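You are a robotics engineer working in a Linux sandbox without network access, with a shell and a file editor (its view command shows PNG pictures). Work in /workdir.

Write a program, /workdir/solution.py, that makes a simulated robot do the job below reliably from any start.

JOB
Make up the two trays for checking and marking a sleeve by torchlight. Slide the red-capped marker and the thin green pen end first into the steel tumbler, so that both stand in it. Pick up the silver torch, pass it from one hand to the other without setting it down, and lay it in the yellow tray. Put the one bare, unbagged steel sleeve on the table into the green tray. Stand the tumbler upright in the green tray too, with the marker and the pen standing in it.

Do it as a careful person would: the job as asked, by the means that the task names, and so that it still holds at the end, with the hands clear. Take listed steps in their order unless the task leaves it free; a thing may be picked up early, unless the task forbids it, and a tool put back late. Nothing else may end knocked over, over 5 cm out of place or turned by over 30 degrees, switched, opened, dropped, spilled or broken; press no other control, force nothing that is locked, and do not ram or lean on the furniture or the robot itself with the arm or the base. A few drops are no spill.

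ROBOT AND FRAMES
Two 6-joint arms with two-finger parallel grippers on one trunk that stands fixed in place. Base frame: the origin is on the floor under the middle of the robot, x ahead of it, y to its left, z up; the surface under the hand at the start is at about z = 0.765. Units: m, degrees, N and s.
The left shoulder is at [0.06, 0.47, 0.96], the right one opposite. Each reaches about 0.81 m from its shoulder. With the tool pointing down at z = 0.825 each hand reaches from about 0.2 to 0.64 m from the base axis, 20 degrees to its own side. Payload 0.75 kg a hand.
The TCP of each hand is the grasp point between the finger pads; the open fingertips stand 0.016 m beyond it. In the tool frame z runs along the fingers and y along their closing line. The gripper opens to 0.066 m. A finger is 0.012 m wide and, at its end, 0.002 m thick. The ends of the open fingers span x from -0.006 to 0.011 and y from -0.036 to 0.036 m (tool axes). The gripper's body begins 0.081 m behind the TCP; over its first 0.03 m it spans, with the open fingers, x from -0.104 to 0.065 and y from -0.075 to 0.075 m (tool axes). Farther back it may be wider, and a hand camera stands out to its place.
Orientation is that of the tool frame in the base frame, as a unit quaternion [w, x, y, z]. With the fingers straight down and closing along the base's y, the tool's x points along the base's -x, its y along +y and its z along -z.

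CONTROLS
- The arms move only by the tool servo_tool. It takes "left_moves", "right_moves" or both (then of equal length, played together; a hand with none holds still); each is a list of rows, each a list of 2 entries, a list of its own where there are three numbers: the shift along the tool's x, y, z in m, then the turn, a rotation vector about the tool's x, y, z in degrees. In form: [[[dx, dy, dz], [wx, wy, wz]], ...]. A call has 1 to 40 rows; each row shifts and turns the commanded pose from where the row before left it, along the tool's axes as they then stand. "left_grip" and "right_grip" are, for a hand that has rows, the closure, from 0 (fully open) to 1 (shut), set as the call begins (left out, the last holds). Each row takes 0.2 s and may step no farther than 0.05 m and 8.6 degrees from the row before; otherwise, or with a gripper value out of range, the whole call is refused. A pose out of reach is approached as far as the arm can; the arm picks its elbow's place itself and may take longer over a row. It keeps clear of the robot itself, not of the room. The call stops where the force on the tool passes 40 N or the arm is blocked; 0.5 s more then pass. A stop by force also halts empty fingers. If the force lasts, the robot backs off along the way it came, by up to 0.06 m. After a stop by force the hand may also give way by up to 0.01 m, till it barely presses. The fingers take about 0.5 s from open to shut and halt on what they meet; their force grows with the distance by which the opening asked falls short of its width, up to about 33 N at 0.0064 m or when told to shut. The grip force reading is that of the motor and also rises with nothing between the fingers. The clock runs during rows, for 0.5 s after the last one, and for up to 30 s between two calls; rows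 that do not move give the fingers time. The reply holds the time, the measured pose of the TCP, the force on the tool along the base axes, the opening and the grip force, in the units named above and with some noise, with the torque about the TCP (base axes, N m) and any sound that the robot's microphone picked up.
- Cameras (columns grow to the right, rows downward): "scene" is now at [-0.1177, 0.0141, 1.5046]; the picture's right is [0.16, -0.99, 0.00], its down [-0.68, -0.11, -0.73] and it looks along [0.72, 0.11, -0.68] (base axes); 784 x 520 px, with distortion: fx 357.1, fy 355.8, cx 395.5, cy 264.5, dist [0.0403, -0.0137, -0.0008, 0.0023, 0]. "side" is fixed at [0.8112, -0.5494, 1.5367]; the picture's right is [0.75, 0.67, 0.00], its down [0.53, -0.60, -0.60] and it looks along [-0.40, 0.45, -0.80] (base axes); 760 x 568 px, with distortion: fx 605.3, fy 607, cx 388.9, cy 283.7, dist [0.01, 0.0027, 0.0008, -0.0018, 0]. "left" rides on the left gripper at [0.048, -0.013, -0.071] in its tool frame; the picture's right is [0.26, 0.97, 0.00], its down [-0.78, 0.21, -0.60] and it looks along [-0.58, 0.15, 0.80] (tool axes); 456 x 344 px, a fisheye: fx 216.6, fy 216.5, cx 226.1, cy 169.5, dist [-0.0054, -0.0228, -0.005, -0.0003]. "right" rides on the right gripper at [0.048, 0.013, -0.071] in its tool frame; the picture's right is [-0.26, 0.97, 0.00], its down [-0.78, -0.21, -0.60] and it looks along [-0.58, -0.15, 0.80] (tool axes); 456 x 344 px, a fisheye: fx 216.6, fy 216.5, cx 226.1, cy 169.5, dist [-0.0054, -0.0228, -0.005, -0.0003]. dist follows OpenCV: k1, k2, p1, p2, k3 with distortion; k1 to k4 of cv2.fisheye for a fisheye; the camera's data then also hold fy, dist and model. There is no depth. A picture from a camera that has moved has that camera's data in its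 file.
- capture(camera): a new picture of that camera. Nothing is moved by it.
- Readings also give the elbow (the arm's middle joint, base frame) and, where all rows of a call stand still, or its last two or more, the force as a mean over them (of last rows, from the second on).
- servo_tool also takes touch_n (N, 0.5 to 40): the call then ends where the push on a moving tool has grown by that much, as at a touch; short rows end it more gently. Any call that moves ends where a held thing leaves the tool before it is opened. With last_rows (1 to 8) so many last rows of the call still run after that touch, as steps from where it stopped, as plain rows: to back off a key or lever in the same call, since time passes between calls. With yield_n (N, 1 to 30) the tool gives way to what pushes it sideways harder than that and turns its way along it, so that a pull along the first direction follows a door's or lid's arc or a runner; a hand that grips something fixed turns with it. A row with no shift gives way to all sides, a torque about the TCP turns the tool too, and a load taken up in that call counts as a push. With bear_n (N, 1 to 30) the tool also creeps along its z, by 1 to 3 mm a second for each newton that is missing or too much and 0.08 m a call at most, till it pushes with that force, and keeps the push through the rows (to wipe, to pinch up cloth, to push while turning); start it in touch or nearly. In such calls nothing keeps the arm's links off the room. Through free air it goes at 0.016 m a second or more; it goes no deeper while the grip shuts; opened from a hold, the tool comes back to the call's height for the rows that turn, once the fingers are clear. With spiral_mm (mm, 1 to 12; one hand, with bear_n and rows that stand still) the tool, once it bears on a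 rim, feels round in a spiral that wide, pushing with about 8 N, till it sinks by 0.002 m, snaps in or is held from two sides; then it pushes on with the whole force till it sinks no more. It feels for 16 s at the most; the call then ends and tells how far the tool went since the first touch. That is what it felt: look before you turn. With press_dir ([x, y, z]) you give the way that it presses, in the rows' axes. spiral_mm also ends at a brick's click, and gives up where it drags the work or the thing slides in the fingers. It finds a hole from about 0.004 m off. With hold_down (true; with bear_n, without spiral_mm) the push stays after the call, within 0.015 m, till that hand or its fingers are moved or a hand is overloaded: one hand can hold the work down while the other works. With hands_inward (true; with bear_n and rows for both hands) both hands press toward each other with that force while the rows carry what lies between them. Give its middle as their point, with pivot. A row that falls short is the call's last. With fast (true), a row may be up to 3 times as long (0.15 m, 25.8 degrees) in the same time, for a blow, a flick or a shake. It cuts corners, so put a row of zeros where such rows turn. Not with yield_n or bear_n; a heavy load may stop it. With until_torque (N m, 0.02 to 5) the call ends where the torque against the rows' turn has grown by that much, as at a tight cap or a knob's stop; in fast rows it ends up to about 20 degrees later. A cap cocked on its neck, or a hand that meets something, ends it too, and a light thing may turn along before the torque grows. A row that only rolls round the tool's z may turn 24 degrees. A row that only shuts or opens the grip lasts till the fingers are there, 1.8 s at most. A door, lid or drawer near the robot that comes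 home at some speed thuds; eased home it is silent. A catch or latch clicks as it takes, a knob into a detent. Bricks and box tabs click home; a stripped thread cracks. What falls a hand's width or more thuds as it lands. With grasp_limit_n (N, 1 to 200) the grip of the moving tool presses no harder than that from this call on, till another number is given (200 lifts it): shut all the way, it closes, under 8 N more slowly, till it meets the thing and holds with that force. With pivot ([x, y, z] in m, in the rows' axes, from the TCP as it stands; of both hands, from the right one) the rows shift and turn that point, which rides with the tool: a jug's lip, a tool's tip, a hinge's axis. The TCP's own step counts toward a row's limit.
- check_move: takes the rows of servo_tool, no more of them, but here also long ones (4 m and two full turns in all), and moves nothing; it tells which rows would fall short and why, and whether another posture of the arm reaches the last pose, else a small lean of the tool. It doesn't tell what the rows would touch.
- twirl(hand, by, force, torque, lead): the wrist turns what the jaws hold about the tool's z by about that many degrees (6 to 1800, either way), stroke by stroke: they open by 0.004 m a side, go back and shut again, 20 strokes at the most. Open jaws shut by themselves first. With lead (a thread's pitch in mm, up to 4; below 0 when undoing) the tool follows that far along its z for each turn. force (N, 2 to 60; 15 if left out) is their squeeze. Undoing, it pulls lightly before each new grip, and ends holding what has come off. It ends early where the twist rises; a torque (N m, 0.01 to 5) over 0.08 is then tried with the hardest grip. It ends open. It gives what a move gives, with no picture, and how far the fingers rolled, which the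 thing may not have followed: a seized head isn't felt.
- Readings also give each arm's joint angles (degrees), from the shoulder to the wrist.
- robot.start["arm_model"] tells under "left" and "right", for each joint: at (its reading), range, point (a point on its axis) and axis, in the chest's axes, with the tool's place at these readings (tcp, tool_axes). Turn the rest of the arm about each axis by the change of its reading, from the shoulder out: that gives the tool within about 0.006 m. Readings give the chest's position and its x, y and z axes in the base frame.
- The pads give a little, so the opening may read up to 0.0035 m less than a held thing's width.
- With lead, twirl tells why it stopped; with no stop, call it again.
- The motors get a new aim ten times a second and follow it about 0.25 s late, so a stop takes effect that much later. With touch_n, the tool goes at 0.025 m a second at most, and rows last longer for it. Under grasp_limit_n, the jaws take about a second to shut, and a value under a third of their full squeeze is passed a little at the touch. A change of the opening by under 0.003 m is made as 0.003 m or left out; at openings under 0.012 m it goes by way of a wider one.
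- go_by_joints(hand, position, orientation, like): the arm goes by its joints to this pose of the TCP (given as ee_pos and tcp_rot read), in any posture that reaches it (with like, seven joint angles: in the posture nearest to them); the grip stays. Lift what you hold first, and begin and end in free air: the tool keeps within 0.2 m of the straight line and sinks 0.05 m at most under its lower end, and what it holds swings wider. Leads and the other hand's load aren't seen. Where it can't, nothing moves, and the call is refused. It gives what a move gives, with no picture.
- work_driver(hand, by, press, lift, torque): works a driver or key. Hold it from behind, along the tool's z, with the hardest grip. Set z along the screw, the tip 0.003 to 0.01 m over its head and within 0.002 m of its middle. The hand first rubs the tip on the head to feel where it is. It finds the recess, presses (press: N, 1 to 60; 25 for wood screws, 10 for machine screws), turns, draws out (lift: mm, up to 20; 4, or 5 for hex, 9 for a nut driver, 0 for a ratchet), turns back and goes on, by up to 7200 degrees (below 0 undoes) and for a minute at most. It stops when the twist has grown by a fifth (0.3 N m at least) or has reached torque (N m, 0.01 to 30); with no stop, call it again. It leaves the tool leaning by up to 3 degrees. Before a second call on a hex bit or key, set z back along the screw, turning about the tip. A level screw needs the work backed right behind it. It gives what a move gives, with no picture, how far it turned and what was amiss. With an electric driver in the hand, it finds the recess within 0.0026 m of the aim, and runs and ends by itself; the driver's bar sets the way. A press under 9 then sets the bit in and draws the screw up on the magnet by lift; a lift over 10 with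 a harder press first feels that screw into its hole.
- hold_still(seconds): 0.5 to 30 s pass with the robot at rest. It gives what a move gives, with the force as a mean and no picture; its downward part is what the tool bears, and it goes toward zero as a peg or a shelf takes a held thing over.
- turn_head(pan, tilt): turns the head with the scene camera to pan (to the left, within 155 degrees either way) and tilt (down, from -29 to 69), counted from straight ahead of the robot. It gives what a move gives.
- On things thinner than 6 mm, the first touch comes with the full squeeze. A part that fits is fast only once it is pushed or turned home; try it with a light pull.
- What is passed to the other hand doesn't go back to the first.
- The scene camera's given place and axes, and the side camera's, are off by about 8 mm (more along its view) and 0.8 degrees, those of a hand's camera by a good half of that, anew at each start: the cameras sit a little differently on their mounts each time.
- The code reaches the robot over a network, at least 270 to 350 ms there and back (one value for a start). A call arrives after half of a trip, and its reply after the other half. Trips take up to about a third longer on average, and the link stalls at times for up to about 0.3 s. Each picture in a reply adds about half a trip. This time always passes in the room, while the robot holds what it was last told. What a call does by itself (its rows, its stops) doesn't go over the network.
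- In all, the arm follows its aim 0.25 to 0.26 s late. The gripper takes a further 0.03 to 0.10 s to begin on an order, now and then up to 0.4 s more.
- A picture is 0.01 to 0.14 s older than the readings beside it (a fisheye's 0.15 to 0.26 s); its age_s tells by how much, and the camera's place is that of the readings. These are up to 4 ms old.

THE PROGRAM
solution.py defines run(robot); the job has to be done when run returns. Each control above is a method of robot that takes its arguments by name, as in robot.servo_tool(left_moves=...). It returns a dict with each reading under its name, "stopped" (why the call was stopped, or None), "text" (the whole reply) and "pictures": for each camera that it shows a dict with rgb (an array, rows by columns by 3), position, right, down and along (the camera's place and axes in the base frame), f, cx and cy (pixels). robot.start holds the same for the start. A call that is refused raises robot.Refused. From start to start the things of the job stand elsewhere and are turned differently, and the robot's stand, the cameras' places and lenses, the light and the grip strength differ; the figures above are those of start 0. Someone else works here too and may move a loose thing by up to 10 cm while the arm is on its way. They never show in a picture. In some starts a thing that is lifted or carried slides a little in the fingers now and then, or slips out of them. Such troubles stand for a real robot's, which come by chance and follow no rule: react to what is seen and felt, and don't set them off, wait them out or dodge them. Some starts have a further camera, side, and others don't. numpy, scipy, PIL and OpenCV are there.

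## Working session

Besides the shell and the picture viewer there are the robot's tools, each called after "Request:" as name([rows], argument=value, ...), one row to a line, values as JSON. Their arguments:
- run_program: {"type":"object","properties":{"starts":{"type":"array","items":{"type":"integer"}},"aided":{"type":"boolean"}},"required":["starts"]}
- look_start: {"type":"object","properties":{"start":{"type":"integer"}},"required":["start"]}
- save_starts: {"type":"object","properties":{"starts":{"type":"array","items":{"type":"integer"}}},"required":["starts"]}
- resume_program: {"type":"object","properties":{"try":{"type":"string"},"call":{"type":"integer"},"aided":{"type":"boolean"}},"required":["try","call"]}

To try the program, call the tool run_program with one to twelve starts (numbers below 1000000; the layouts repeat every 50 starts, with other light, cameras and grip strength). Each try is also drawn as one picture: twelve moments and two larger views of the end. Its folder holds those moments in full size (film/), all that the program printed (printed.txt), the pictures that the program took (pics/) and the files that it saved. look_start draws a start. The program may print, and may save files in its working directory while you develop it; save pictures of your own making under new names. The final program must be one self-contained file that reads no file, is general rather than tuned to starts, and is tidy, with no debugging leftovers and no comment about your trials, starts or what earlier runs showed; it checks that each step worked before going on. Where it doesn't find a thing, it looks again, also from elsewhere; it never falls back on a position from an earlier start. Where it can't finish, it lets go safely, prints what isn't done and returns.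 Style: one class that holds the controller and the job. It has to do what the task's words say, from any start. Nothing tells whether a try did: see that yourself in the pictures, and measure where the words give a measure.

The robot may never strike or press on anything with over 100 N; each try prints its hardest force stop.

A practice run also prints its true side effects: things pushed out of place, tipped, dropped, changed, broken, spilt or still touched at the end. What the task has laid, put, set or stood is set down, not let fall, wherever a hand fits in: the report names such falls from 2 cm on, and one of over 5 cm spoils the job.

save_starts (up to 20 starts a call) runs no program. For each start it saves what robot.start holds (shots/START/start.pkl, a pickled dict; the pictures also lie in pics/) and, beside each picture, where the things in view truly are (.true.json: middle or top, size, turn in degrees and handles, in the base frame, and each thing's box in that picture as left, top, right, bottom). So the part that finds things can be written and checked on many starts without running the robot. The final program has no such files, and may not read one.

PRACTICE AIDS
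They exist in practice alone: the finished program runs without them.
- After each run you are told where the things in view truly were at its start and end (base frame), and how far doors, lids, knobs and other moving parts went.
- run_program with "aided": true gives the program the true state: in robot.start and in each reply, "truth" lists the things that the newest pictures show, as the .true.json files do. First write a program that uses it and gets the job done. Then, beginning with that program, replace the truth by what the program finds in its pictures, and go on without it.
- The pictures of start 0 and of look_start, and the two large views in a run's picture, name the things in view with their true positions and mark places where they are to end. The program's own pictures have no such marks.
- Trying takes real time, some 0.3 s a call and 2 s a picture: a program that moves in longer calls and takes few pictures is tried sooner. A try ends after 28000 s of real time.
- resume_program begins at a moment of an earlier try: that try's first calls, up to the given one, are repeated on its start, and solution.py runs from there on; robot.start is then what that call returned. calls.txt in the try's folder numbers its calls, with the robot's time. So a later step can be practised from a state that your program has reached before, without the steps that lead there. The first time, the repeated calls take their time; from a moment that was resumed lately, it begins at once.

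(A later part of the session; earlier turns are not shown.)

```bash
cd /workdir && sed -n 520,1020p src/e_job.py
```

```text
        self.command(hand, between(np.array(aims), eased, marks), gap)
        return aims[-1]

    def slide(self, hand, goal, pace=0.015, gap=None):
        """Move the tool to a pose along a straight line."""
        start = self.tool(hand)
        twist = np.r_[goal[:3, 3] - start[:3, 3], turn_of(goal[:3, :3] @ start[:3, :3].T)]
        via = self.angles(hand, twisted(start, np.linspace(0, 1, 11)[:, None] * twist))
        if np.abs(np.diff(via, axis=0)).max() > 25 * DEG:
            raise Setback(f"the {hand} wrist cannot follow the line")
        return self.follow(hand, via[1:], pace, gap)

    def press(self, hand, goal, way, beyond, pace):
        """Slide to a pose and that far beyond it along the way, then take the push off again.
        Gives how far short of the pose the tool has stayed."""
        aimed = self.slide(hand, shifted(goal, beyond * way), pace)
        short = (goal - self.tool(hand))[:3, 3] @ way
        if short + beyond > 0.003:
            self.command(hand, np.linspace(aimed, self.posture(hand) - self.lag[hand], 4))
        return short

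    def travel(self, hand, goal, gap=None):
        """Move the tool to a pose through free air, rising no higher than it takes to keep clear."""
        ends = np.stack([self.tool(hand), goal])
        upward = UP + 0.3 * unit((SHOULDER[hand] - ends[:, :3, 3]) * (1, 1, 0))
        routes = []
        for top in (0, 0.86, 0.89, 0.92, 0.95, 0.98, 1.02, 1.06):
            raised = shifted(ends, np.maximum(top - ends[:, 2, 3], 0)[:, None] * upward)
            via = self.angles(hand, np.stack([ends[0], *raised, ends[1]]))
            path = between(via, np.r_[np.linspace(0, 1, 6), np.linspace(1, 2, 30), np.linspace(2, 3, 6)] / 3)
            poses = self.reached(hand, path)
            steps = np.linalg.norm(np.diff(poses[:, :3, 3], axis=0), axis=1) + 0.03 * abs(np.diff(path, axis=0)).max(1)
            cost = steps @ (1 + 4 * self.passing_cost(hand, poses[1:])) + 0.03 * joint_cost(via).sum()
            routes.append((cost, top, via))
        self.follow(hand, min(routes)[2][1:], 0.03 if self.load(hand) else 0.04, gap)

    def park(self, hand):
        if not self.is_parked(hand):
            self.travel(hand, PARKED[hand])
        if not self.load(hand) and self.opening(hand) < WIDEST - 0.004:
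            self.set_grip(hand, WIDEST)

    def is_parked(self, hand):
        return alike(self.tool(hand), PARKED[hand], 0.05, 30 * DEG)

    def draw_in(self, hand):
        """Park from the start, before the table is known: in towards the shoulder first, then round."""
        start, parked = self.posture(hand), joints(hand, PARKED[hand])
        self.follow(hand, [np.r_[start[0], parked[1:5], start[5]], parked], 0.04, WIDEST)

    # ------------------------------------------------------------ planning

    def targets_in_tumbler(self, name):
        """Poses in which a pen may be let go in the tumbler. It goes in where there is most room;
        the first leans outwards enough to sink against the rim, and so leaves room for the second."""
        tumbler = self.pose_of("tumbler")
        entries = np.vstack([0 * UP, *(radius * circle(16) for radius in (0.007, 0.014, 0.020))])
        ways = 0.4 * entries + 0.15 * UP
        paths = carry(tumbler, 0.75 * entries[:, None] + np.linspace(0.33, 1, 12)[:, None] * ways[:, None])
        rooms = [distance(thing, self.pose_of(thing), paths).min(1) for thing in ("tumbler", *self.standing)]
        best = np.min(rooms, 0).argmax()
        leans = (4, 9, 13, 17) if self.standing else (9, 12, 16)
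        towards, lean, end = grid(np.arange(24) * 15 * DEG, DEG * np.array(leans), (-1, 1))
        foot, rise = 0.75 * entries[best], tumbler[:3, :3] @ ways[best]
        cost = (0.3 if self.standing else 1.2) * (1 - np.cos(towards + self.state[self.part["tumbler"][2]]))
        if not self.standing:
            foot = vec(np.cos(towards), np.sin(towards), 0) * (0.019 - 0.093 * np.tan(lean))[:, None]
            rise, cost = 0.115 * UP, cost + 10 * (lean - lean.min())
        return Record(poses=tumbler @ in_tumbler(name, foot, towards, lean, end), cost=cost, rise=rise)

    def targets_in_middle(self, name):
        """Poses on the free table that both hands reach. A tipped tumbler is stood up there; failing that,
        it is laid with its mouth towards the robot, from where it can be."""
        x, y, yaw, lying = grid(np.arange(0.38, 0.52, 0.025), np.arange(-6, 7) * 0.025, np.arange(12) * 30 * DEG,
                                np.arange(1 + self.is_tipped(name)))
        poses = np.where(lying[:, None, None], resting(self.form(name), x, y, yaw), resting(SHAPES[name], x, y, yaw))
        points = carry(poses, SHAPES[name].skin)
        cost = 25 * (np.hypot(x - SHOULDER["left"][0], abs(y) + SHOULDER["left"][1]) - 0.56)
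        for thing in self.resting - {name}:
            margin = 0.11 if thing == "tumbler" else 0.05
            cost += pinch_cost(distance(thing, self.pose_of(thing), points).min(1), margin)
        cost += IMPOSSIBLE * np.array([self.tray_under(at[:3, 3]) is not None for at in poses])
        best = np.argsort(cost + IMPOSSIBLE * lying * (np.cos(yaw) > -0.8))[:240]
        onward = self.onward_cost(name, poses[best]) if name in PENS and "tumbler" in self.resting else 8 * lying[best]
        return Record(poses=poses[best], cost=cost[best] + onward, rise=0.055 * UP)

    def targets(self, name, goal):
        """Poses in which a thing may be set down at a goal, their costs, and the way up from them."""
        form, rise = SHAPES[name], 0.055 * UP
        if goal == "tumbler":
            return self.targets_in_tumbler(name)
        if goal == MIDDLE:
            return self.targets_in_middle(name)
        if name == "torch":
            aside, yaw, roll = grid((-0.02, -0.01, 0, 0.01, 0.02), (0, np.pi), np.arange(48) * 7.5 * DEG)
            poses = resting(form, 0, aside, yaw, TRAY_FLOOR) @ pose(0 * UP, about_z(roll))
            return Record(poses=self.pose_of(goal) @ poses, cost=15 * abs(aside), rise=rise)
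        side, shift, yaw = grid((-1, 1), (0, 0.009) if name == "tumbler" else (0,), np.arange(24) * 15 * DEG)
        along, cost = side * (0.042 + shift), 150 * shift
        if name == "sleeve":
            far_end = carry(self.pose_of(goal), vec(-along, 0, 0))
            reach = np.min([np.linalg.norm((far_end - at)[:, :2], axis=1) for at in SHOULDER.values()], 0)
            cost = 20 * np.maximum(reach - 0.55, 0)
        return Record(poses=self.pose_of(goal) @ resting(form, along, 0, yaw, TRAY_FLOOR), cost=cost, rise=rise)

    def onward_cost(self, name, poses):
        """The least cost for an arm of taking a thing from each of these poses to its goal."""
        grasps, targets = GRASPS[name], self.targets(name, GOALS[name])
        ends = poses[:, None] @ grasps.poses
        stations = np.stack([backed(ends, 0.07), ends], 2)
        costs = [self.reach_cost(hand, stations) + self.put_costs(hand, name, targets, grasps.poses)[0].min(1)
                 for hand in HANDS]
        return np.minimum(np.min(grasps.cost + costs, (0, 2)), 8)

    def put_costs(self, hand, name, targets, grips):
        """The arm's cost for each grip (rows) at each target (columns), and the tool's poses there."""
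        tools = targets.poses @ grips[:, None]
        costs = np.full(tools.shape[:2], IMPOSSIBLE)
        upright = tools[..., 2, 2] < (-0.7 if name == "torch" else 0)
        ends = tools[upright]
        stations = np.stack([shifted(ends, targets.rise), ends, backed(ends, 0.07)], 1)
        costs[upright] = self.reach_cost(hand, stations, name)
        return costs + targets.cost, tools

    def plan_put(self, hand, name, goal, grips, gaps, grip_costs):
        """The best way to set a thing down with one of these grips, or None."""
        targets = self.targets(name, goal)
        costs, tools = self.put_costs(hand, name, targets, grips)
        costs += grip_costs[:, None] + self.detour(hand, tools) * (self.load(hand) == name)

        def crowding(some):
            grip, target = np.unravel_index(some, costs.shape)
            ends, rises = tools[grip, target], np.outer((0, 0.2, 0.5, 1), targets.rise)
            stations = np.stack([shifted(ends, rises[1]), ends, backed(ends, 0.02), backed(ends, 0.05)], 1)
            load = carry(shifted(targets.poses[target][:, None], rises), SHAPES[name].skin)
            cost = (pinch_cost(self.hand_room(hand, stations, gaps[grip][:, None], [name]).min(1), 0.012)
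                    + pinch_cost(self.room(hand, load, [name]).min(1) + 0.002, 0.012))
            for pen in self.standing if goal == "tumbler" else ():
                axis = carry(inverse(stations[:, :2]) @ self.pose_of(pen), PEN_AXIS)
                cost += 3 * pinch_cost(fingers_distance(axis, 0.012).min((1, 2)) - 0.006, 0.022)
            return cost

        best, cost = cheapest(costs.ravel(), crowding)
        if best is None:
            return None
        grip, target = np.unravel_index(best, costs.shape)
        return Record(hand=hand, cost=cost, grip=grip, end=tools[grip, target], rise=targets.rise)

    def detour(self, hand, poses):
        """A small cost for being far from the arm's present posture, so that plans stay put."""
        return 0.25 * np.abs(self.angles(hand, poses) - self.posture(hand)).sum(-1)

    def plan_pick(self, hand, name, goal):
        """The best grasp of a thing from which the hand can also set it down at the goal, or None."""
        grasps = TAKE_OVER if name in self.held else RIGHTING if self.is_tipped(name) else GRASPS[name]
        grips = grasps.poses
        if name in self.held:
            facing = inverse(self.held[name].pose)[:2, 2]
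            grips = pose(0 * UP, about_z(np.arctan2(facing[1], facing[0]))) @ grips
        ends = self.pose_of(name) @ grips
        stations = np.stack([backed(ends, by) for by in (0.07, 0.05, 0.03, 0.012, 0)] + [shifted(ends, 0.05 * UP)], 1)
        costs = grasps.cost + self.reach_cost(hand, stations, name) + self.detour(hand, ends)
        for place in self.blocked[name]:
            costs += 3 * (np.linalg.norm(grips[:, :3, 3] - place, axis=1) < 0.025)
        for pen, at in self.standing.items() if name == "tumbler" else ():
            between_pads = carry(grips, FINGER_CORNERS * (1, 0, 1))
            costs += pinch_cost(np.maximum(distance(pen, at, between_pads).min(1), 0), 0.022)
        some = np.flatnonzero(costs < IMPOSSIBLE)
        if len(some):
            costs[some] += pinch_cost(self.hand_room(hand, stations[some, :-1], grasps.gap[some, None]).min(1), 0.012)
        some = np.argsort(costs)[:min(120, (costs < IMPOSSIBLE).sum())]
        if not len(some):
            return None
        put = self.plan_put(hand, name, goal, grips[some], grasps.gap[some], costs[some]) \
            if goal != OTHER_HAND else Record(grip=0, cost=costs[some[0]])
        if put is None:
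            return None
        best = some[put.grip]
        return Record(hand=hand, name=name, goal=goal, cost=put.cost, end=ends[best], grip=grips[best],
                      gap=grasps.gap[best], grasps=grasps)

    def plan_carry(self, name, goal, hands):
        """The best pick by any of these hands, or None."""
        plans = [self.plan_pick(hand, name, goal) for hand in hands]
        return min(filter(None, plans), key=lambda plan: plan.cost, default=None)

    def plan_step(self, name):
        """The next pick for a thing: straight to its goal, or, if that is awkward, first to where
        both hands reach it. For a pen that lies there already, the tumbler is brought nearer. None if there is none."""
        goal, hands, carriers = GOALS[name], HANDS, HANDS
        if name == "torch" and self.torch_taker:
            hands = carriers = [self.torch_taker]
        elif name == "torch":
            goal, hands = OTHER_HAND, ["left" if self.pose_of(name)[1, 3] > self.pose_of(goal)[1, 3] else "right"]
        direct = None if self.is_tipped(name) else self.plan_carry(name, goal, hands)
        if direct and (direct.cost < AWKWARD or name in self.relayed):
            return direct
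        if name in PENS and name in self.relayed and "tumbler" not in self.relayed:
            name = "tumbler"
        plan = self.plan_carry(name, MIDDLE, carriers)
        return direct if direct and (plan is None or plan.cost > direct.cost) else plan

    def plan_pass(self, giver):
        """The tool's pose in which the giver best offers the torch: low, level and in the clear."""
        taker, hold = other(giver), self.held["torch"]
        facing = inverse(hold.pose)[:2, 2]
        own_roll = pose(0 * UP, about_z(np.arctan2(facing[1], facing[0])))
        x, y, z, yaw, back, roll = grid((0.36, 0.40, 0.44, 0.48), np.arange(-3, 4) * 0.04, (0.84, 0.88, 0.92, 0.97),
                                        DEG * np.array([-25, 0, 25]), (0, np.pi), DEG * np.array([-65, -50, 50, 65]))
        poses = pose(vec(x, y, z), about_z(yaw + back) @ about_y(np.pi / 2) @ about_z(roll))
        offers = poses @ inverse(own_roll) @ inverse(hold.pose)
        costs = 12 * (z - 0.84) + self.reach_cost(giver, np.stack([offers, backed(offers, 0.07)], 1))
        some = np.flatnonzero(costs < IMPOSSIBLE)
        takes = poses[some, None] @ TAKE_OVER.poses
        later = self.put_costs(taker, "torch", self.targets("torch", GOALS["torch"]), TAKE_OVER.poses)[0].min(1)
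        taking = self.reach_cost(taker, np.stack([backed(takes, 0.07), takes], 2)) + TAKE_OVER.cost + later
        taking[takes[..., 2, 2] > -0.2] = IMPOSSIBLE
        takes = takes[np.arange(len(some)), taking.argmin(1)]

        def crowding(few):
            stations = np.stack([takes[few], backed(takes[few], 0.07)], 1)
            return (pinch_cost(self.hand_room(taker, stations, WIDEST, ["torch"]).min(1), 0.03)
                    + self.passing_cost(giver, offers[some[few]])
                    + pinch_cost(self.hand_room(giver, backed(offers[some[few]], 0.06), WIDEST, ["torch"]), 0.02))

        best, _ = cheapest(costs[some] + taking.min(1), crowding) if len(some) else (None, None)
        if best is None:
            raise Setback("there is no room to pass the torch")
        return offers[some[best]]

    # --------------------------------------------------------------- steps

    def approach(self, hand, name, goal):
        """Close in on a thing, planning anew after each look, till a close look leaves the grasp as planned.
        Where the looks go on disagreeing about the best grasp, the last one counts."""
        plan = self.plan_pick(hand, name, goal)
        for stand_off in (0.15, 0.065, 0.065, 0.065)[name in self.held:]:
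            if plan and name not in self.inspect(hand, name, backed(plan.end, stand_off)):
                self.note_missed(name)
                raise Setback(f"the {name} is not where it was")
            earlier, plan = plan, self.plan_pick(hand, name, goal)
            if plan is None:
                raise Setback(f"the {hand} hand finds no grasp of the {name}")
            if stand_off < 0.1 and alike(earlier.end, plan.end, 0.03, 25 * DEG):
                break
        return plan

    def grasp(self, hand, name, goal):
        """Close the fingers of an empty hand on a thing that is to go to the goal."""
        plan = self.approach(hand, name, goal)
        if not alike(self.tool(hand), backed(plan.end, 0.06), 0.025, 25 * DEG):
            self.set_grip(hand, plan.gap)
            self.travel(hand, backed(plan.end, 0.07))
        self.slide(hand, backed(plan.end, 0.035), 0.02, plan.gap)
        if self.press(hand, plan.end, plan.end[:3, 2], 0.003 * (name in PENS), 0.01) > 0.008:
            self.blocked[name].append(plan.grip[:3, 3])
            raise Setback(f"the {hand} hand met something before the {name}")
        self.stir()
        self.set_grip(hand, 0)
        least, most = plan.grasps.widths
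        if self.opening(hand) > most:
            self.blocked[name].append(plan.grip[:3, 3])
        if not least <= self.opening(hand) <= most:
            raise Setback(f"the {hand} hand closed to {self.opening(hand):.3f} m on the {name}")
        seat = inverse(plan.grip)
        self.held[name] = Record(hand=hand, grasps=plan.grasps, gap=plan.gap, seat=seat, pose=seat, seen=True,
                                 goal=goal, tries=0)
        self.resting.discard(name)
        self.checked.discard(name)

    def feels_load(self, hand):
        hold = self.held.get(self.load(hand))
        return hold and self.opening(hand) >= hold.grasps.widths[0] and self.reading[f"{hand}_grasp_force"] > 5

    def check_hold(self, name):
        """Feel and look whether a thing is still in the fingers, and how it sits there."""
        hand = self.held[name].hand
        if not self.feels_load(hand):
            raise Setback(f"the {name} is no longer in the {hand} hand")
        self.look(hand)

    def lift(self, hand, height):
        """Raise the hand; a load makes the soft arm fall short at first."""
        goal = shifted(self.tool(hand), height * UP)
        for _ in range(3):
            if (goal - self.tool(hand))[2, 3] > 0.012:
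                self.slide(hand, goal)

    def pick(self, plan):
        """Grasp a thing and lift it. If it does not sit in the fingers as planned, it is grasped afresh once."""
        hand, name = plan.hand, plan.name
        self.grasp(hand, name, plan.goal)
        hold = self.held[name]
        well_held = name in self.look(hand) and alike(hold.pose, hold.seat, 0.02, 20 * DEG)
        if not well_held and name not in self.regrasped:
            self.regrasped.add(name)
            self.note_dropped(hand)
            raise Setback(f"the {name} does not sit in the {hand} hand as planned")
        self.regrasped.discard(name)
        self.lift(hand, 0.05)
        self.check_hold(name)

    def pass_torch(self):
        giver = self.held["torch"].hand
        self.travel(giver, self.plan_pass(giver))
        self.check_hold("torch")
        self.grasp(other(giver), "torch", GOALS["torch"])
        self.torch_taker = other(giver)
        self.set_grip(giver, WIDEST)
        self.slide(giver, backed(self.tool(giver), 0.07))
        self.park(giver)
        self.check_hold("torch")

    def way_down(self, name, goal):
        """Poses of the tool from above the goal to where it lets go of its load. The torch only just fits
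        its tray: one end goes in first and up to the wall, then the other is lowered."""
        hold = self.held[name]
        plan = self.plan_put(hold.hand, name, goal, inverse(hold.pose)[None], np.array([hold.gap]), np.zeros(1))
        if plan is None:
            raise Setback(f"the {hold.hand} hand finds no way to set the {name} down")
        if goal != "yellow tray":
            return shifted(plan.end, np.array([plan.rise, plan.rise - 0.012 * unit(plan.rise), 0 * UP]))
        torch, ways = plan.end @ hold.pose, []
        for along in np.outer((-1, 1), unit(torch[:3, 2] * (1, 1, 0))):
            low_end = pose(torch[:3, 3] + 0.08 * along, np.eye(3))
            tilted = low_end @ pose(0 * UP, turn(14 * DEG * np.cross(UP, along))) @ inverse(low_end) @ plan.end
            shifts = np.outer((-0.012, -0.012, 0.013, 0.008), along) + np.outer((0.055, 0.013, 0.011, 0), UP)
            ways.append(shifted(np.stack([tilted, tilted, tilted, plan.end]), shifts))
        return min(ways, key=lambda way: self.reach_cost(hold.hand, way)
                   + pinch_cost(self.hand_room(hold.hand, way, hold.gap, [name]).min(), 0.012))

    def way_aside(self, name):
        """Poses of the tool, fingers down, that set its load on the nearest free place, however it sits in them.
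        They follow an arc about the lowest point of a rod, so that one that hangs is drawn out flat."""
        hold = self.held[name]
        skin = carry(hold.pose, self.skin(name))
        aside, _, depth = skin[skin[:, 2].argmax()]
        depths = TIP_Z + max(depth - TIP_Z, 0) * (np.cos(np.linspace(0, np.pi / 2, 5)) if name in RODS else np.ones(1))
        asides = np.sign(aside) * np.sqrt(aside ** 2 + depths[0] ** 2 - depths ** 2)
        arc = pose(-vec(np.r_[aside, asides], 0, np.r_[depths[0] + 0.05, depths]), np.eye(3))
        x, y, yaw = grid(np.arange(0.36, 0.62, 0.03), np.arange(-15, 16) * 0.03, np.arange(8) * 45 * DEG)
        ways = pose(vec(x, y, TABLE), about_z(yaw) @ DOWN)[:, None] @ arc

        def crowding(some):
            return (pinch_cost(self.hand_room(hold.hand, ways[some], hold.gap, [name]).min(1), 0.012)
                    + pinch_cost(self.room(hold.hand, carry(ways[some], skin), [name]).min(1), 0.05))

        near_edge = pinch_cost(ways[:, -1, 0, 3] - WORK_X[0] - 0.06, 0.06)
        best, _ = cheapest(self.reach_cost(hold.hand, ways) + self.detour(hold.hand, ways[:, 0]) + near_edge, crowding)
        if best is None:
            raise Setback(f"the {hold.hand} hand finds no free place for the {name}")
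        return ways[best]

    def hover(self, name, goal):
        """Bring the held thing over a tray or the tumbler, looking on the way and once more from there.
        Gives the way down."""
        hold, way = self.held[name], self.way_down(name, goal)
        for looks_left in (2, 1, 0):
            expected = self.pose_of(goal)
            seen = self.inspect(hold.hand, goal, way[0], name)
            if not {name, goal} <= seen or self.is_tipped(goal):
                raise Setback(f"the {hold.hand} hand does not see the {name} and the {goal} as it expects")
            way, found, seat = self.way_down(name, goal), self.pose_of(goal), hold.pose
            if np.linalg.norm((found - expected)[:3, 3]) < 0.03 or not looks_left:
                self.travel(hold.hand, way[0])
                if self.last_look(name, goal) and alike(seat, hold.pose, 0.012, 10 * DEG):
                    break
        return self.pose_of(goal) @ inverse(found) @ way @ seat @ inverse(hold.pose)

    def put(self, name, goal):
        """Set the held thing down at the goal; let go only when it is down and inside."""
        hold = self.held[name]
        if goal in SHAPES:
            way = self.hover(name, goal)
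        else:
            way = self.way_aside(name) if goal == ANYWHERE else self.way_down(name, goal)
            self.travel(hold.hand, way[0])
        for station in way[1:-1]:
            self.slide(hold.hand, station, 0.012)
        short = self.press(hold.hand, way[-1], -UP, 0.003 * (name not in PENS), 0.012)
        if goal != ANYWHERE:
            if short > (0.03 if goal == "tumbler" and hold.tries > 1 else 0.015):
                raise Setback(f"the {name} met something on its way down")
            if not self.feels_load(hold.hand) or goal in SHAPES and not self.is_in(name, goal):
                raise Setback(f"the {name} has not come down where it should")
        self.release(name, goal)

    def release(self, name, goal):
        at, hold = self.pose_of(name), self.held.pop(name)
        self.stir()
        if goal == "tumbler":
            self.standing[name] = inverse(self.pose_of(goal)) @ at
            self.evidence[name] *= 0
        else:
            self.note_resting(name, at, 0.005)
        if goal == MIDDLE:
            self.relayed.add(name)
        self.set_grip(hold.hand, hold.gap)
        self.slide(hold.hand, backed(self.tool(hold.hand), 0.07))

    def carry_on(self, name):
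        """Bring a held thing to where it is to go; if that fails twice, or it hangs, set it back on the table."""
        hold = self.held[name]
        hold.tries += 1
        goal = hold.goal if hold.tries <= 2 else MIDDLE if hold.tries == 3 and hold.seen else ANYWHERE
        if hold.tries > 1:
            self.locate(*{goal} & {*SHAPES})
            if name in RODS and not hold.seen and self.has_swung(name):
                goal = ANYWHERE
        if goal == OTHER_HAND:
            self.pass_torch()
        elif goal in SHAPES and goal not in self.resting:
            raise Setback(f"the {goal} is not found")
        else:
            self.put(name, goal)

    def advance(self, name):
        """Take the next step that brings a thing nearer to its goal, or see that it is there.
        Gives how many steps that counts for: a search in vain is not worth repeating often."""
        if self.tipped and GOALS[name] == "tumbler":
            name = "tumbler"
        if self.held:
            self.carry_on(*self.held)
        elif self.locate(name, GOALS[name]):
            return STEPS_A_THING // 2
        elif self.is_done(name):
            self.checked.add(name)
        elif self.tipped and GOALS[name] == "tumbler":
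            return 1
        elif plan := self.plan_step(name):
            self.pick(plan)
        else:
            print(f"Setback: neither hand can take the {name}.")
            if name not in self.overlook(name):
                self.note_missed(name)
            return STEPS_A_THING // 4
        return 1

    def recover(self, hand):
        """After a setback: lift what the hand still holds, or else ease the fingers and draw back."""
        name = self.load(hand)
        if self.feels_load(hand):
            lowest = carry(self.pose_of(name), SHAPES[name].skin)[:, 2].min()
            self.lift(hand, TABLE + (0.15 if name in RODS else 0.05) - lowest)
            return
        self.note_dropped(hand)
        if not self.is_parked(hand):
            self.set_grip(hand, self.opening(hand) + 0.02 * (self.reading[f"{hand}_grasp_force"] > 5))
            self.slide(hand, backed(self.tool(hand), 0.05))

    def attempt(self, step, *arguments):
        """Gives what the step gives, or None after a setback."""
        try:
            return step(*arguments)
        except Setback as setback:
            print(f"Setback: {setback}.")
        for hand in HANDS:
            with contextlib.suppress(Setback):
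                self.recover(hand)
        return None

    def check_all(self):
        lost = self.locate(*SHAPES)
        self.checked = {name for name in GOALS if name not in lost and self.is_done(name)}

    def undone(self):
        return [name for name in GOALS if name not in self.checked or not self.is_done(name)]

    def work(self, steps):
        """Always work at the first thing that is not seen done and has steps left; end with empty hands."""
        while names := [name for name in self.undone() if steps[name] > 0]:
            steps[names[0]] -= self.attempt(self.advance, names[0]) or 2
        for _ in range(STEPS_A_THING):
            if self.held:
                self.attempt(self.carry_on, *self.held)

    def run(self):
        for hand in HANDS:
            self.calibrate(hand)
        for hand in HANDS:
            self.attempt(self.draw_in, hand)
        self.attempt(self.check_all)
        steps = dict.fromkeys(GOALS, STEPS_A_THING)
        self.work(steps)
        self.attempt(self.check_all)
        self.work(steps)
        undone = self.undone()
        for hand in HANDS:
            self.attempt(self.park, hand)
        for name in undone:
            print(f"Not done: the {name} is not seen in the {GOALS[name]}.")
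        if not undone:
            print("Done: both trays are made up.")


def run(robot):
    Job(robot).run()
```

```bash
cd /workdir && cat src/d_arms.py; cat src/z_dev.py
```

```text
# -------------------------------------------------------------------- arms
# Joints count as on the right arm. Costs are pure numbers: 0 is easy, 1 a little awkward.

AWKWARD, IMPOSSIBLE = 13.0, 30.0
SHOULDER = {"left": np.array([0.06, 0.47, 0.96]), "right": np.array([0.06, -0.47, 0.96])}
UPPER_ARM, ELBOW_OFFSET, FOREARM, TOOL = 0.3059, np.arctan2(0.06, 0.3), 0.3, 0.1997
LOWEST, HIGHEST = DEG * np.array([[-120, -95, 39, -170, 10, -170], [120, 69, 152, 170, 123, 170]])
LEEWAY = DEG * np.array([10, 8, 25, 25, 25, 25])
DOWN = np.diag([-1.0, 1.0, -1.0])
# Weight and friction leave each joint this far beyond its command, after it rose or fell.
LAG_RISING, LAG_FALLING = DEG * np.array([[-0.13, 0.35, -0.05, -0.15, -0.15, -0.2], [0.13, 2.3, 0.7, 0.18, 0.3, 0.2]])

WIDEST, PAD_X, TIP_Z = 0.066, 0.003, 0.016
# Sections of a finger: z, x from and to, y from and to beyond half the opening.
FINGER = np.array([(-0.081, -0.027, 0.031, 0.006, 0.030), (-0.052, -0.026, 0.031, 0.006, 0.030),
                   (-0.040, -0.021, 0.020, 0.005, 0.027), (-0.014, -0.0115, 0.0145, 0.003, 0.015),
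                   (TIP_Z, -0.002, 0.009, 0.0, 0.003)])
FINGER_CORNERS = np.array([(np.interp(z, *FINGER[:, [0, x]].T), np.interp(z, *FINGER[:, [0, y]].T), z)
                           for z in TIP_Z - np.array([0, 6, 13, 21, 30, 39, 48, 56, 68, 82, 97]) / 1000
                           for x in (1, 2) for y in (3, 4)])
# The rail, the camera and the motor of a hand, each from one corner to the other, and points on them and the wrist.
HAND_BOXES = np.array([[(-0.022, -0.075, -0.113), (0.022, 0.075, -0.081)],
                       [(0.030, -0.024, -0.110), (0.067, 0.024, -0.067)],
                       [(-0.104, -0.023, -0.135), (-0.022, 0.023, -0.087)]])
HAND_BODY = np.vstack([vec(*grid(*map(np.linspace, low, high, counts)))
                       for (low, high), counts in zip(HAND_BOXES, ((2, 7, 2), (2, 3, 2), (4, 2, 2)))]
                      + [0.04 * circle(6) + z * UP for z in (-0.15, -0.2, -0.24)])


def other(hand):
    return HANDS[1 - HANDS.index(hand)]


def forward(hand, angles):
    """The tool's poses at these joint angles."""
    swing, lift, bend, roll, pitch, spin = np.moveaxis(angles, -1, 0)
    upper_arm, forearm = about_z(swing) @ about_y(lift + ELBOW_OFFSET), about_z(swing) @ about_y(lift + bend)
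    axes = forearm @ about_z(roll) @ about_y(pitch) @ about_z(spin)
    return pose(SHOULDER[hand] + UPPER_ARM * upper_arm[..., 2] + FOREARM * forearm[..., 2] + TOOL * axes[..., 2], axes)


def joints(hand, poses):
    """Joint angles for poses of the tool, with the elbow up; out of reach, those of a stretched arm."""
    x, y, z = np.moveaxis(poses[..., :3, 3] - TOOL * poses[..., :3, 2] - SHOULDER[hand], -1, 0)
    span = np.clip(np.sqrt(x * x + y * y + z * z), 0.05, UPPER_ARM + FOREARM - 1e-4)
    swing, slope = np.arctan2(y, x), np.arctan2(np.hypot(x, y), z)
    lift = slope - np.arccos((UPPER_ARM ** 2 + span ** 2 - FOREARM ** 2) / (2 * UPPER_ARM * span)) - ELBOW_OFFSET
    fall = slope + np.arccos((FOREARM ** 2 + span ** 2 - UPPER_ARM ** 2) / (2 * FOREARM * span))
    wrist = about_y(-fall) @ about_z(-swing) @ poses[..., :3, :3]
    return np.stack([swing, lift, fall - lift, np.arctan2(wrist[..., 1, 2], wrist[..., 0, 2]),
                     np.arccos(np.clip(wrist[..., 2, 2], -1, 1)), np.arctan2(wrist[..., 2, 1], -wrist[..., 2, 0])], -1)


def sway(hand, angles):
    """The tool's twist for a unit turn of each joint, one column a joint."""
    at, near = forward(hand, angles), forward(hand, angles + 1e-5 * np.eye(6))
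    return np.hstack([(near - at)[:, :3, 3], turn_of(near[:, :3, :3] @ at[:3, :3].T)]).T / 1e-5


def joint_cost(angles):
    """The cost of being near the ends of the joints' ranges."""
    margin = np.minimum(angles - LOWEST, HIGHEST - angles) / LEEWAY
    return (2 * np.clip(1 - margin, 0, 3) ** 2 + 8 * np.clip(1 - 4 * margin, 0, 1) + IMPOSSIBLE * (margin < 0)).sum(-1)


def pinch_cost(room, margin):
    """The cost of passing with less room than the margin."""
    return 4 * np.clip(1 - room / margin, 0, 2) ** 2 + IMPOSSIBLE * (room < -0.003)


def finger_points(side, gap):
    return (FINGER_CORNERS + np.multiply.outer(gap, (0, 0.5, 0))[..., None, :]) * (1, side, 1)


def hand_points(gap):
    """Points on the hand, in the tool's frame, for each opening."""
    body = np.broadcast_to(HAND_BODY, np.shape(gap) + HAND_BODY.shape)
    return np.concatenate([finger_points(-1, gap), finger_points(1, gap), body], -2)


def body_distance(points):
    """About how far points, in the tool's frame, are from the body of the hand."""
    points = points[..., None, :]
    return np.maximum(HAND_BOXES[:, 0] - points, points - HAND_BOXES[:, 1]).max(-1).min(-1)


def fingers_distance(points, gap):
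    """About how far points, in the tool's frame, are from the fingers and what is between them."""
    x, y, z = np.moveaxis(points, -1, 0)
    x_from, x_to, _, y_to = (np.interp(z, FINGER[:, 0], column) for column in FINGER.T[1:])
    return np.max([x_from - x, x - x_to, abs(y) - gap / 2 - y_to, z - TIP_Z], 0)


def backed(poses, by):
    """Poses of the tool drawn back along its fingers."""
    return shifted(poses, -by * poses[..., :3, 2])


def between(values, places, marks=None):
    """Rows interpolated at these places; the given rows stand at marks, or evenly from 0 to 1."""
    marks = np.linspace(0, 1, len(values)) if marks is None else marks
    return np.stack([np.interp(places, marks, column) for column in values.T], -1)


def row_steps(poses):
    """The shifts and the turns (degrees) from each pose to the next, in its own axes."""
    steps = inverse(poses[:-1]) @ poses[1:]
    return steps[:, :3, 3], turn_of(steps[:, :3, :3]) / DEG


def cheapest(costs, dear_costs, batch=150, most=3000):
    """The index and total of the best option. dear_costs(indices) is asked only where it may matter."""
    order, best, total = np.argsort(costs)[:most], None, IMPOSSIBLE
    for first in range(0, len(order), batch):
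        some = order[first:first + batch]
        some = some[costs[some] < total]
        if not len(some):
            break
        totals = costs[some] + dear_costs(some)
        if totals.min() < total:
            best, total = some[totals.argmin()], totals.min()
    return best, total


# ------------------------------------------------------------------ grasps
# A grasp is a pose of the tool in the thing's frame, with the opening before it and a cost.

# Standard deviations of a held thing's twist in the tool's axes: as it settles, and after a slip.
ROD_PLAY = [(0.005, 0.001, 0.003, 0.015, 0.08, 0.015), (0.02, 0.001, 0.01, 0.015, 0.24, 0.015)]
SWING_PLAY = (0.006, 0.006, 0.006, 0.08, 0.2, 0.08)
WALL_PLAY = [(0.004, 0.001, 0.004, 0.04, 0.05, 0.04), (0.008, 0.002, 0.008, 0.25, 0.2, 0.25)]
# Where the torch would pass, in the tool's frame, if it swung down about the pads.
TORCH_SWING = np.vstack([radius * circle(16)[:8, [0, 2, 1]] + (0, aside, 0)
                         for radius in (0.06, 0.085, 0.11) for aside in (-0.02, 0.02)])


def grasp_set(point, axes, depth, gap, cost, widths, play=ROD_PLAY):
    """Grasps that have the point on the pads' middle line, that deep behind the fingertips.
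    widths: the least and the most that the fingers read when they hold the thing and nothing else."""
    poses = pose(point, axes) @ pose(vec(-PAD_X, 0, depth - TIP_Z), np.eye(3))
    return Record(poses=poses, gap=gap + 0 * cost, cost=cost, widths=widths, play=play)


def along_axis(place, facing, tilt, roll):
    """Tool axes and points for grasps across a lying thing, at a place on its axis."""
    axes = about_z(roll) @ about_y(-np.pi / 2) @ about_z(np.pi * (facing < 0)) @ about_y(tilt) @ DOWN
    return vec(0, 0, place), axes


def pen_grasps(name, upper_end, widths):
    """Near one end, best the one that is to stand up, with the fingertips at the table
    and the hand leaning away from the other end."""
    end, tilt, spare = grid((-1, 1), DEG * np.array([0, 10, 18, 26]), (0.012, 0.018, 0.026))
    radius, length = SHAPES[name].rest[2, 3], SHAPES[name].walls[-1, 0]
    depth = (min(radius + 0.001, 0.008) - 0.0055 * np.sin(tilt)) / np.cos(tilt)
    cost = 0.4 * abs(tilt - 18 * DEG) / (10 * DEG) + 30 * (0.026 - spare) + 0.4 * (end != upper_end)
    return grasp_set(*along_axis(end * (length - 0.024), end, tilt, 0), depth, 2 * radius + spare, cost, widths)


def torch_grasps(places, rolls, gaps):
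    """Across the shaft, best near the neck, where the torch is in balance."""
    place, facing, tilt, roll, gap = grid(places, (-1, 1), DEG * np.array([-38, -27, -14, 0, 14, 27, 38]),
                                          DEG * np.array(rolls), gaps)
    depth = (0.015 - 0.0055 * abs(np.sin(tilt))) / np.cos(tilt)
    cost = 3 * tilt ** 2 + 2 * (abs(roll) - abs(roll).min()) + 200 * (place.max() - place)
    return grasp_set(*along_axis(place, facing, tilt, roll), depth, gap, cost, (0.019, 0.034))


def wall_grasps(radius, height, depth, taper, gap, widths):
    """One finger inside and one outside the wall, whose top is at that radius and height."""
    around, facing, tilt = grid(np.arange(24) * 15 * DEG, (-1, 1), DEG * 10.5 * np.arange(-5, 6))
    frame = pose(0 * UP, about_z(around)) @ pose((0, radius, height), about_x(-taper))
    axes = about_z(np.pi * (facing < 0)) @ about_y(tilt) @ DOWN
    cost = 5 * tilt ** 2 + 6 * (abs(tilt) > 45 * DEG)
    grasps = grasp_set(vec(0, 0, -0.3 * depth * np.cos(tilt)), axes, 0.7 * depth, gap, cost, widths, WALL_PLAY)
    grasps.poses = frame @ grasps.poses
    return grasps


def righting_grasps():
    """Across the narrow part of a tipped tumbler. To stand it up, the hand has to lean towards its mouth."""
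    facing, tilt, roll = grid((-1, 1), DEG * np.array([-40, -25, 0, 20, 30, 40]), DEG * np.arange(-2, 3) * 14)
    return grasp_set(*along_axis(0.028, facing, facing * tilt, roll), 0.012, WIDEST, abs(roll), (0.048, 0.063))


GRASPS = {"marker": pen_grasps("marker", 1, (0.011, 0.024)), "pen": pen_grasps("pen", -1, (0.003, 0.016)),
          "torch": torch_grasps([0.014], (-10, 0, 10), (0.040, 0.052)),
          "sleeve": wall_grasps(0.027, 0.035, 0.024, 0.0, 0.034, (0.002, 0.022)),
          "tumbler": wall_grasps(0.0345, TUMBLER_HEIGHT, 0.030, 6 * DEG, 0.026, (0.0012, 0.010))}
TAKE_OVER, RIGHTING = torch_grasps((-0.016, -0.023), (-130, -112, 112, 130), [0.042]), righting_grasps()


def in_tumbler(name, foot, towards, lean, end):
    """Poses of a pen in the tumbler's frame: its lower end at foot, leaning towards that
    bearing, with its own z up (end 1) or down (end -1)."""
    axes = about_z(towards) @ about_y(lean)
    flip = np.where(np.reshape(end, (-1, 1, 1)) > 0, about_z(np.pi), about_y(np.pi))
    return pose(foot + TUMBLER_FLOOR * UP + SHAPES[name].walls[-1, 0] * axes[..., 2], axes @ flip)


def stances(name):
    """The ways in which a pen may stand in the tumbler."""
    radius = SHAPES[name].rest[2, 3]
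    feet = (0.024 - radius) * np.vstack([0 * UP, circle(6) / 2, circle(12)])
    tops = (0.035 - radius) * np.vstack([0 * UP, circle(6) / 3, circle(14) * 2 / 3, circle(28)])
    foot, top, end = grid(np.arange(len(feet)), np.arange(len(tops)), (-1, 1))
    x, y, _ = (tops[top] - feet[foot]).T
    lean = np.arctan2(np.hypot(x, y), TUMBLER_HEIGHT - TUMBLER_FLOOR)
    return in_tumbler(name, feet[foot], np.arctan2(y, x), lean, end)


STANCES, PEN_AXIS = {name: stances(name) for name in PENS}, axial(-0.068, 0.068, 12)


# ================= development tail
import pickle, time, traceback
STAGE = "all"
NAMES={'marker pen':'marker','pen':'pen','torch':'torch','bare steel sleeve':'sleeve','steel tumbler':'tumbler','green bore-ok tray':'green tray','yellow sample tray':'yellow tray'}
_fit=fit; FITS=[]
def fit(view,form,at,spread,least=.5):
    f=_fit(view,form,at,spread,least); FITS.append((form,at,f)); return f
def r1(v,k=1): return np.round(np.asarray(v,float),k).tolist()
class Spy:
    def __init__(s,robot): s._r=robot; s.n=0; s.truth={}; s.start=robot.start; s.Refused=robot.Refused
    def __getattr__(s,k):
        f=getattr(s._r,k)
        def g(**kw):
            s.n+=1; r=f(**kw)
            if k=='capture': s.truth={NAMES[t['name']]:t for t in r.get('truth') or [] if t['name'] in NAMES and 'centre' in t}
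            return r
        return g
class Dev(Job):
    def __init__(s,robot):
        s.out=open('log.txt','w'); s.rec=[]; s.t0=time.time(); super().__init__(Spy(robot))
    def log(s,*a): print(f'[{s.robot.n}]',*a,*([round(time.time()-s.t0),round(time.process_time()),s.reading['time_s']] if a[0]=='=====' else []),file=s.out,flush=True)
    def rep(s,tag,hand,goal):
        t=s.tool(hand); s.log(tag,hand,r1(goal[:3,3],3),'err',r1((t-goal)[:3,3]*1000),r1(turn_of(t[:3,:3]@goal[:3,:3].T)/DEG),'q',r1(s.posture(hand)/DEG,0),'F',s.reading[hand+'_contact_force'],'w',s.opening(hand),s.reading[hand+'_grasp_force'])
    def slide(s,hand,goal,*a,**k):
        try: return super().slide(hand,goal,*a,**k)
        finally: s.rep('slide',hand,goal)
    def travel(s,hand,goal,*a,**k):
        try: super().travel(hand,goal,*a,**k)
        finally: s.rep('travel',hand,goal)
    def press(s,hand,goal,*a):
        r=super().press(hand,goal,*a); s.rep('pressed',hand,goal); return r
    def set_grip(s,hand,gap):
        super().set_grip(hand,gap); s.log('grip',hand,round(gap,3),'->',s.opening(hand),s.reading[hand+'_grasp_force'],'F',s.reading[hand+'_contact_force'])
    def plan_pick(s,hand,name,goal):
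        p=super().plan_pick(hand,name,goal); s.log('plan_pick',hand,name,goal,p and (round(float(p.cost),2),'gap',float(p.gap),'z',r1(p.end[:3,2],2),'x',r1(p.end[:3,0],2))); return p
    def attempt(s,step,*a):
        def g(*a):
            try: return step(*a)
            except Setback as e: s.log('RECOVER',e); raise
        return super().attempt(g,*a)
    def sight_standing(s,v,n):
        e=s.evidence[n].copy(); r=super().sight_standing(v,n); s.st[n]=round(float((s.evidence[n]-np.maximum(e-e.max(),-2.5)).max()),2) if (s.evidence[n]!=e).any() else 'low'; return r
    def last_look(s,name,goal):
        del FITS[:]; r=None; hand=s.held[name].hand; h0=s.held[name].pose
        try:
            r=super().last_look(name,goal); return r
        finally:
            h=s.held[name].pose; s.log('GONE?',goal,not r,round(float(s.share(s.v,goal)),2),[(round(float(f.score),2),round(float(f.strain),1)) for _,_,f in FITS],'seat moved',r1((h-h0)[:3,3]*1000),r1(turn_of(h[:3,:3]@h0[:3,:3].T)/DEG))
            cv2.imwrite(f'o{s.robot.n:03d}_{hand}.jpg',cv2.resize(s.v.lens['rgb'][...,::-1],None,fx=2,fy=2,interpolation=cv2.INTER_CUBIC))
    def has_swung(s,name):
        r=super().has_swung(name); v=s.v; at=s.pose_of(name); s.log('SWUNG?',name,r,r1(at[:3,2],2),r1(at[:3,3],3),s.robot.truth.get(name))
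        im=cv2.resize(v.lens['rgb'][...,::-1],None,fx=2,fy=2,interpolation=cv2.INTER_CUBIC)
        for u in pixels(v.lens,carry(inverse(v.pose)@at,marks(v,s.form(name),at)[0])): cv2.circle(im,tuple((((u+.5)*2-.5)*8).round().astype(int).tolist()),8,(255,0,255),-1,cv2.LINE_AA,3)
        cv2.imwrite(f'o{s.robot.n:03d}_scene.jpg',im); return r
    def take_view(s,camera):
        s.v=super().take_view(camera); return s.v
    def look(s,camera,*wanted):
        before=pickle.dumps({k:getattr(s,k) for k in('reading','state','cov','resting','held','standing','mount','last_posture','torch_taker','evidence','blocked','missed','tipped','checked','relayed','regrasped') if k!='reading' or 'pictures' not in s.reading or not s.reading['pictures']})
        del FITS[:]; s.st={}; seen=super().look(camera,*wanted); v=s.v; T=s.robot.truth
        s.rec.append(dict(n=s.robot.n,camera=camera,wanted=wanted,before=before,pic={k:x for k,x in v.lens.items() if k!='rgb'},truth=T,seen=seen,tool={h:s.tool(h) for h in HANDS},at={n:s.pose_of(n) for n in s.known()},pose=v.pose))
        e=s.state[s.part[camera]] if camera=='scene' else np.r_[(s.tool(camera)-s.read_pose(camera))[:3,3],turn_of(s.tool(camera)[:3,:3]@s.read_pose(camera)[:3,:3].T)]; s.log('LOOK',camera,wanted[:2],'d',r1(e[:3]*1000),'e',r1(e[3:]/DEG))
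        im=cv2.resize(v.lens['rgb'][...,::-1],None,fx=2,fy=2,interpolation=cv2.INTER_CUBIC); m=cv2.resize(v.clear,None,fx=2,fy=2,interpolation=cv2.INTER_NEAREST)==0; im[m,0]=im[m,0]//2+50
        for n in SHAPES:
            F=[f for form,at,f in FITS if form is SHAPES[n] or form is SHAPES[n].sought or n=='tumbler' and (form is TIPPED_TUMBLER or form is TIPPED_TUMBLER.sought)]
            if not F and n not in s.standing: continue
            txt=''
            if n in s.known():
                at=s.pose_of(n); c=carry(at,np.array([[0,0,SHAPES[n].walls[[0,-1],0].mean()]]))[0]
                if n in T: txt=f"est-true {r1((c-T[n]['centre'])*1000)} tilt {T[n].get('tilt')}"
                if n in s.held: h=s.held[n].pose; txt+=f' held {r1(h[:3,3]*1000)} axis {r1(h[:3,2],3)}'
                P=marks(v,s.form(n),at)[0]; txt+=' TIPPED'*s.is_tipped(n)
                for u in pixels(v.lens,carry(inverse(v.pose)@at,P)): cv2.circle(im,tuple((((u+.5)*2-.5)*8).round().astype(int).tolist()),8,(255,0,255) if n in seen else (0,255,255),-1,cv2.LINE_AA,3)
            s.log('    ',n,'ok' if n in seen else 'MISS',[(round(float(f.score),2),round(float(f.share),2),round(float(f.strain),1)) for f in (F if len(F)<3 else F[:1]+sorted(F[1:-1],key=lambda f:-f.score)[:2]+F[-1:])],s.st.get(n,''),txt)
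        cv2.imwrite(f'o{s.robot.n:03d}_{camera}.jpg',im)
        return seen
    def advance(s,name):
        if name!=getattr(s,'now',0): s.log('=====',name); s.now=name
        return super().advance(name)
def run(robot):
    j=Dev(robot)
    try: j.run()
    except SystemExit: pass
    except Exception: j.log(traceback.format_exc()); print(traceback.format_exc()[-700:])
    pickle.dump(j.rec,open('rec.pkl','wb')); j.log('time',j.reading['time_s'],time.time()-j.t0)
```

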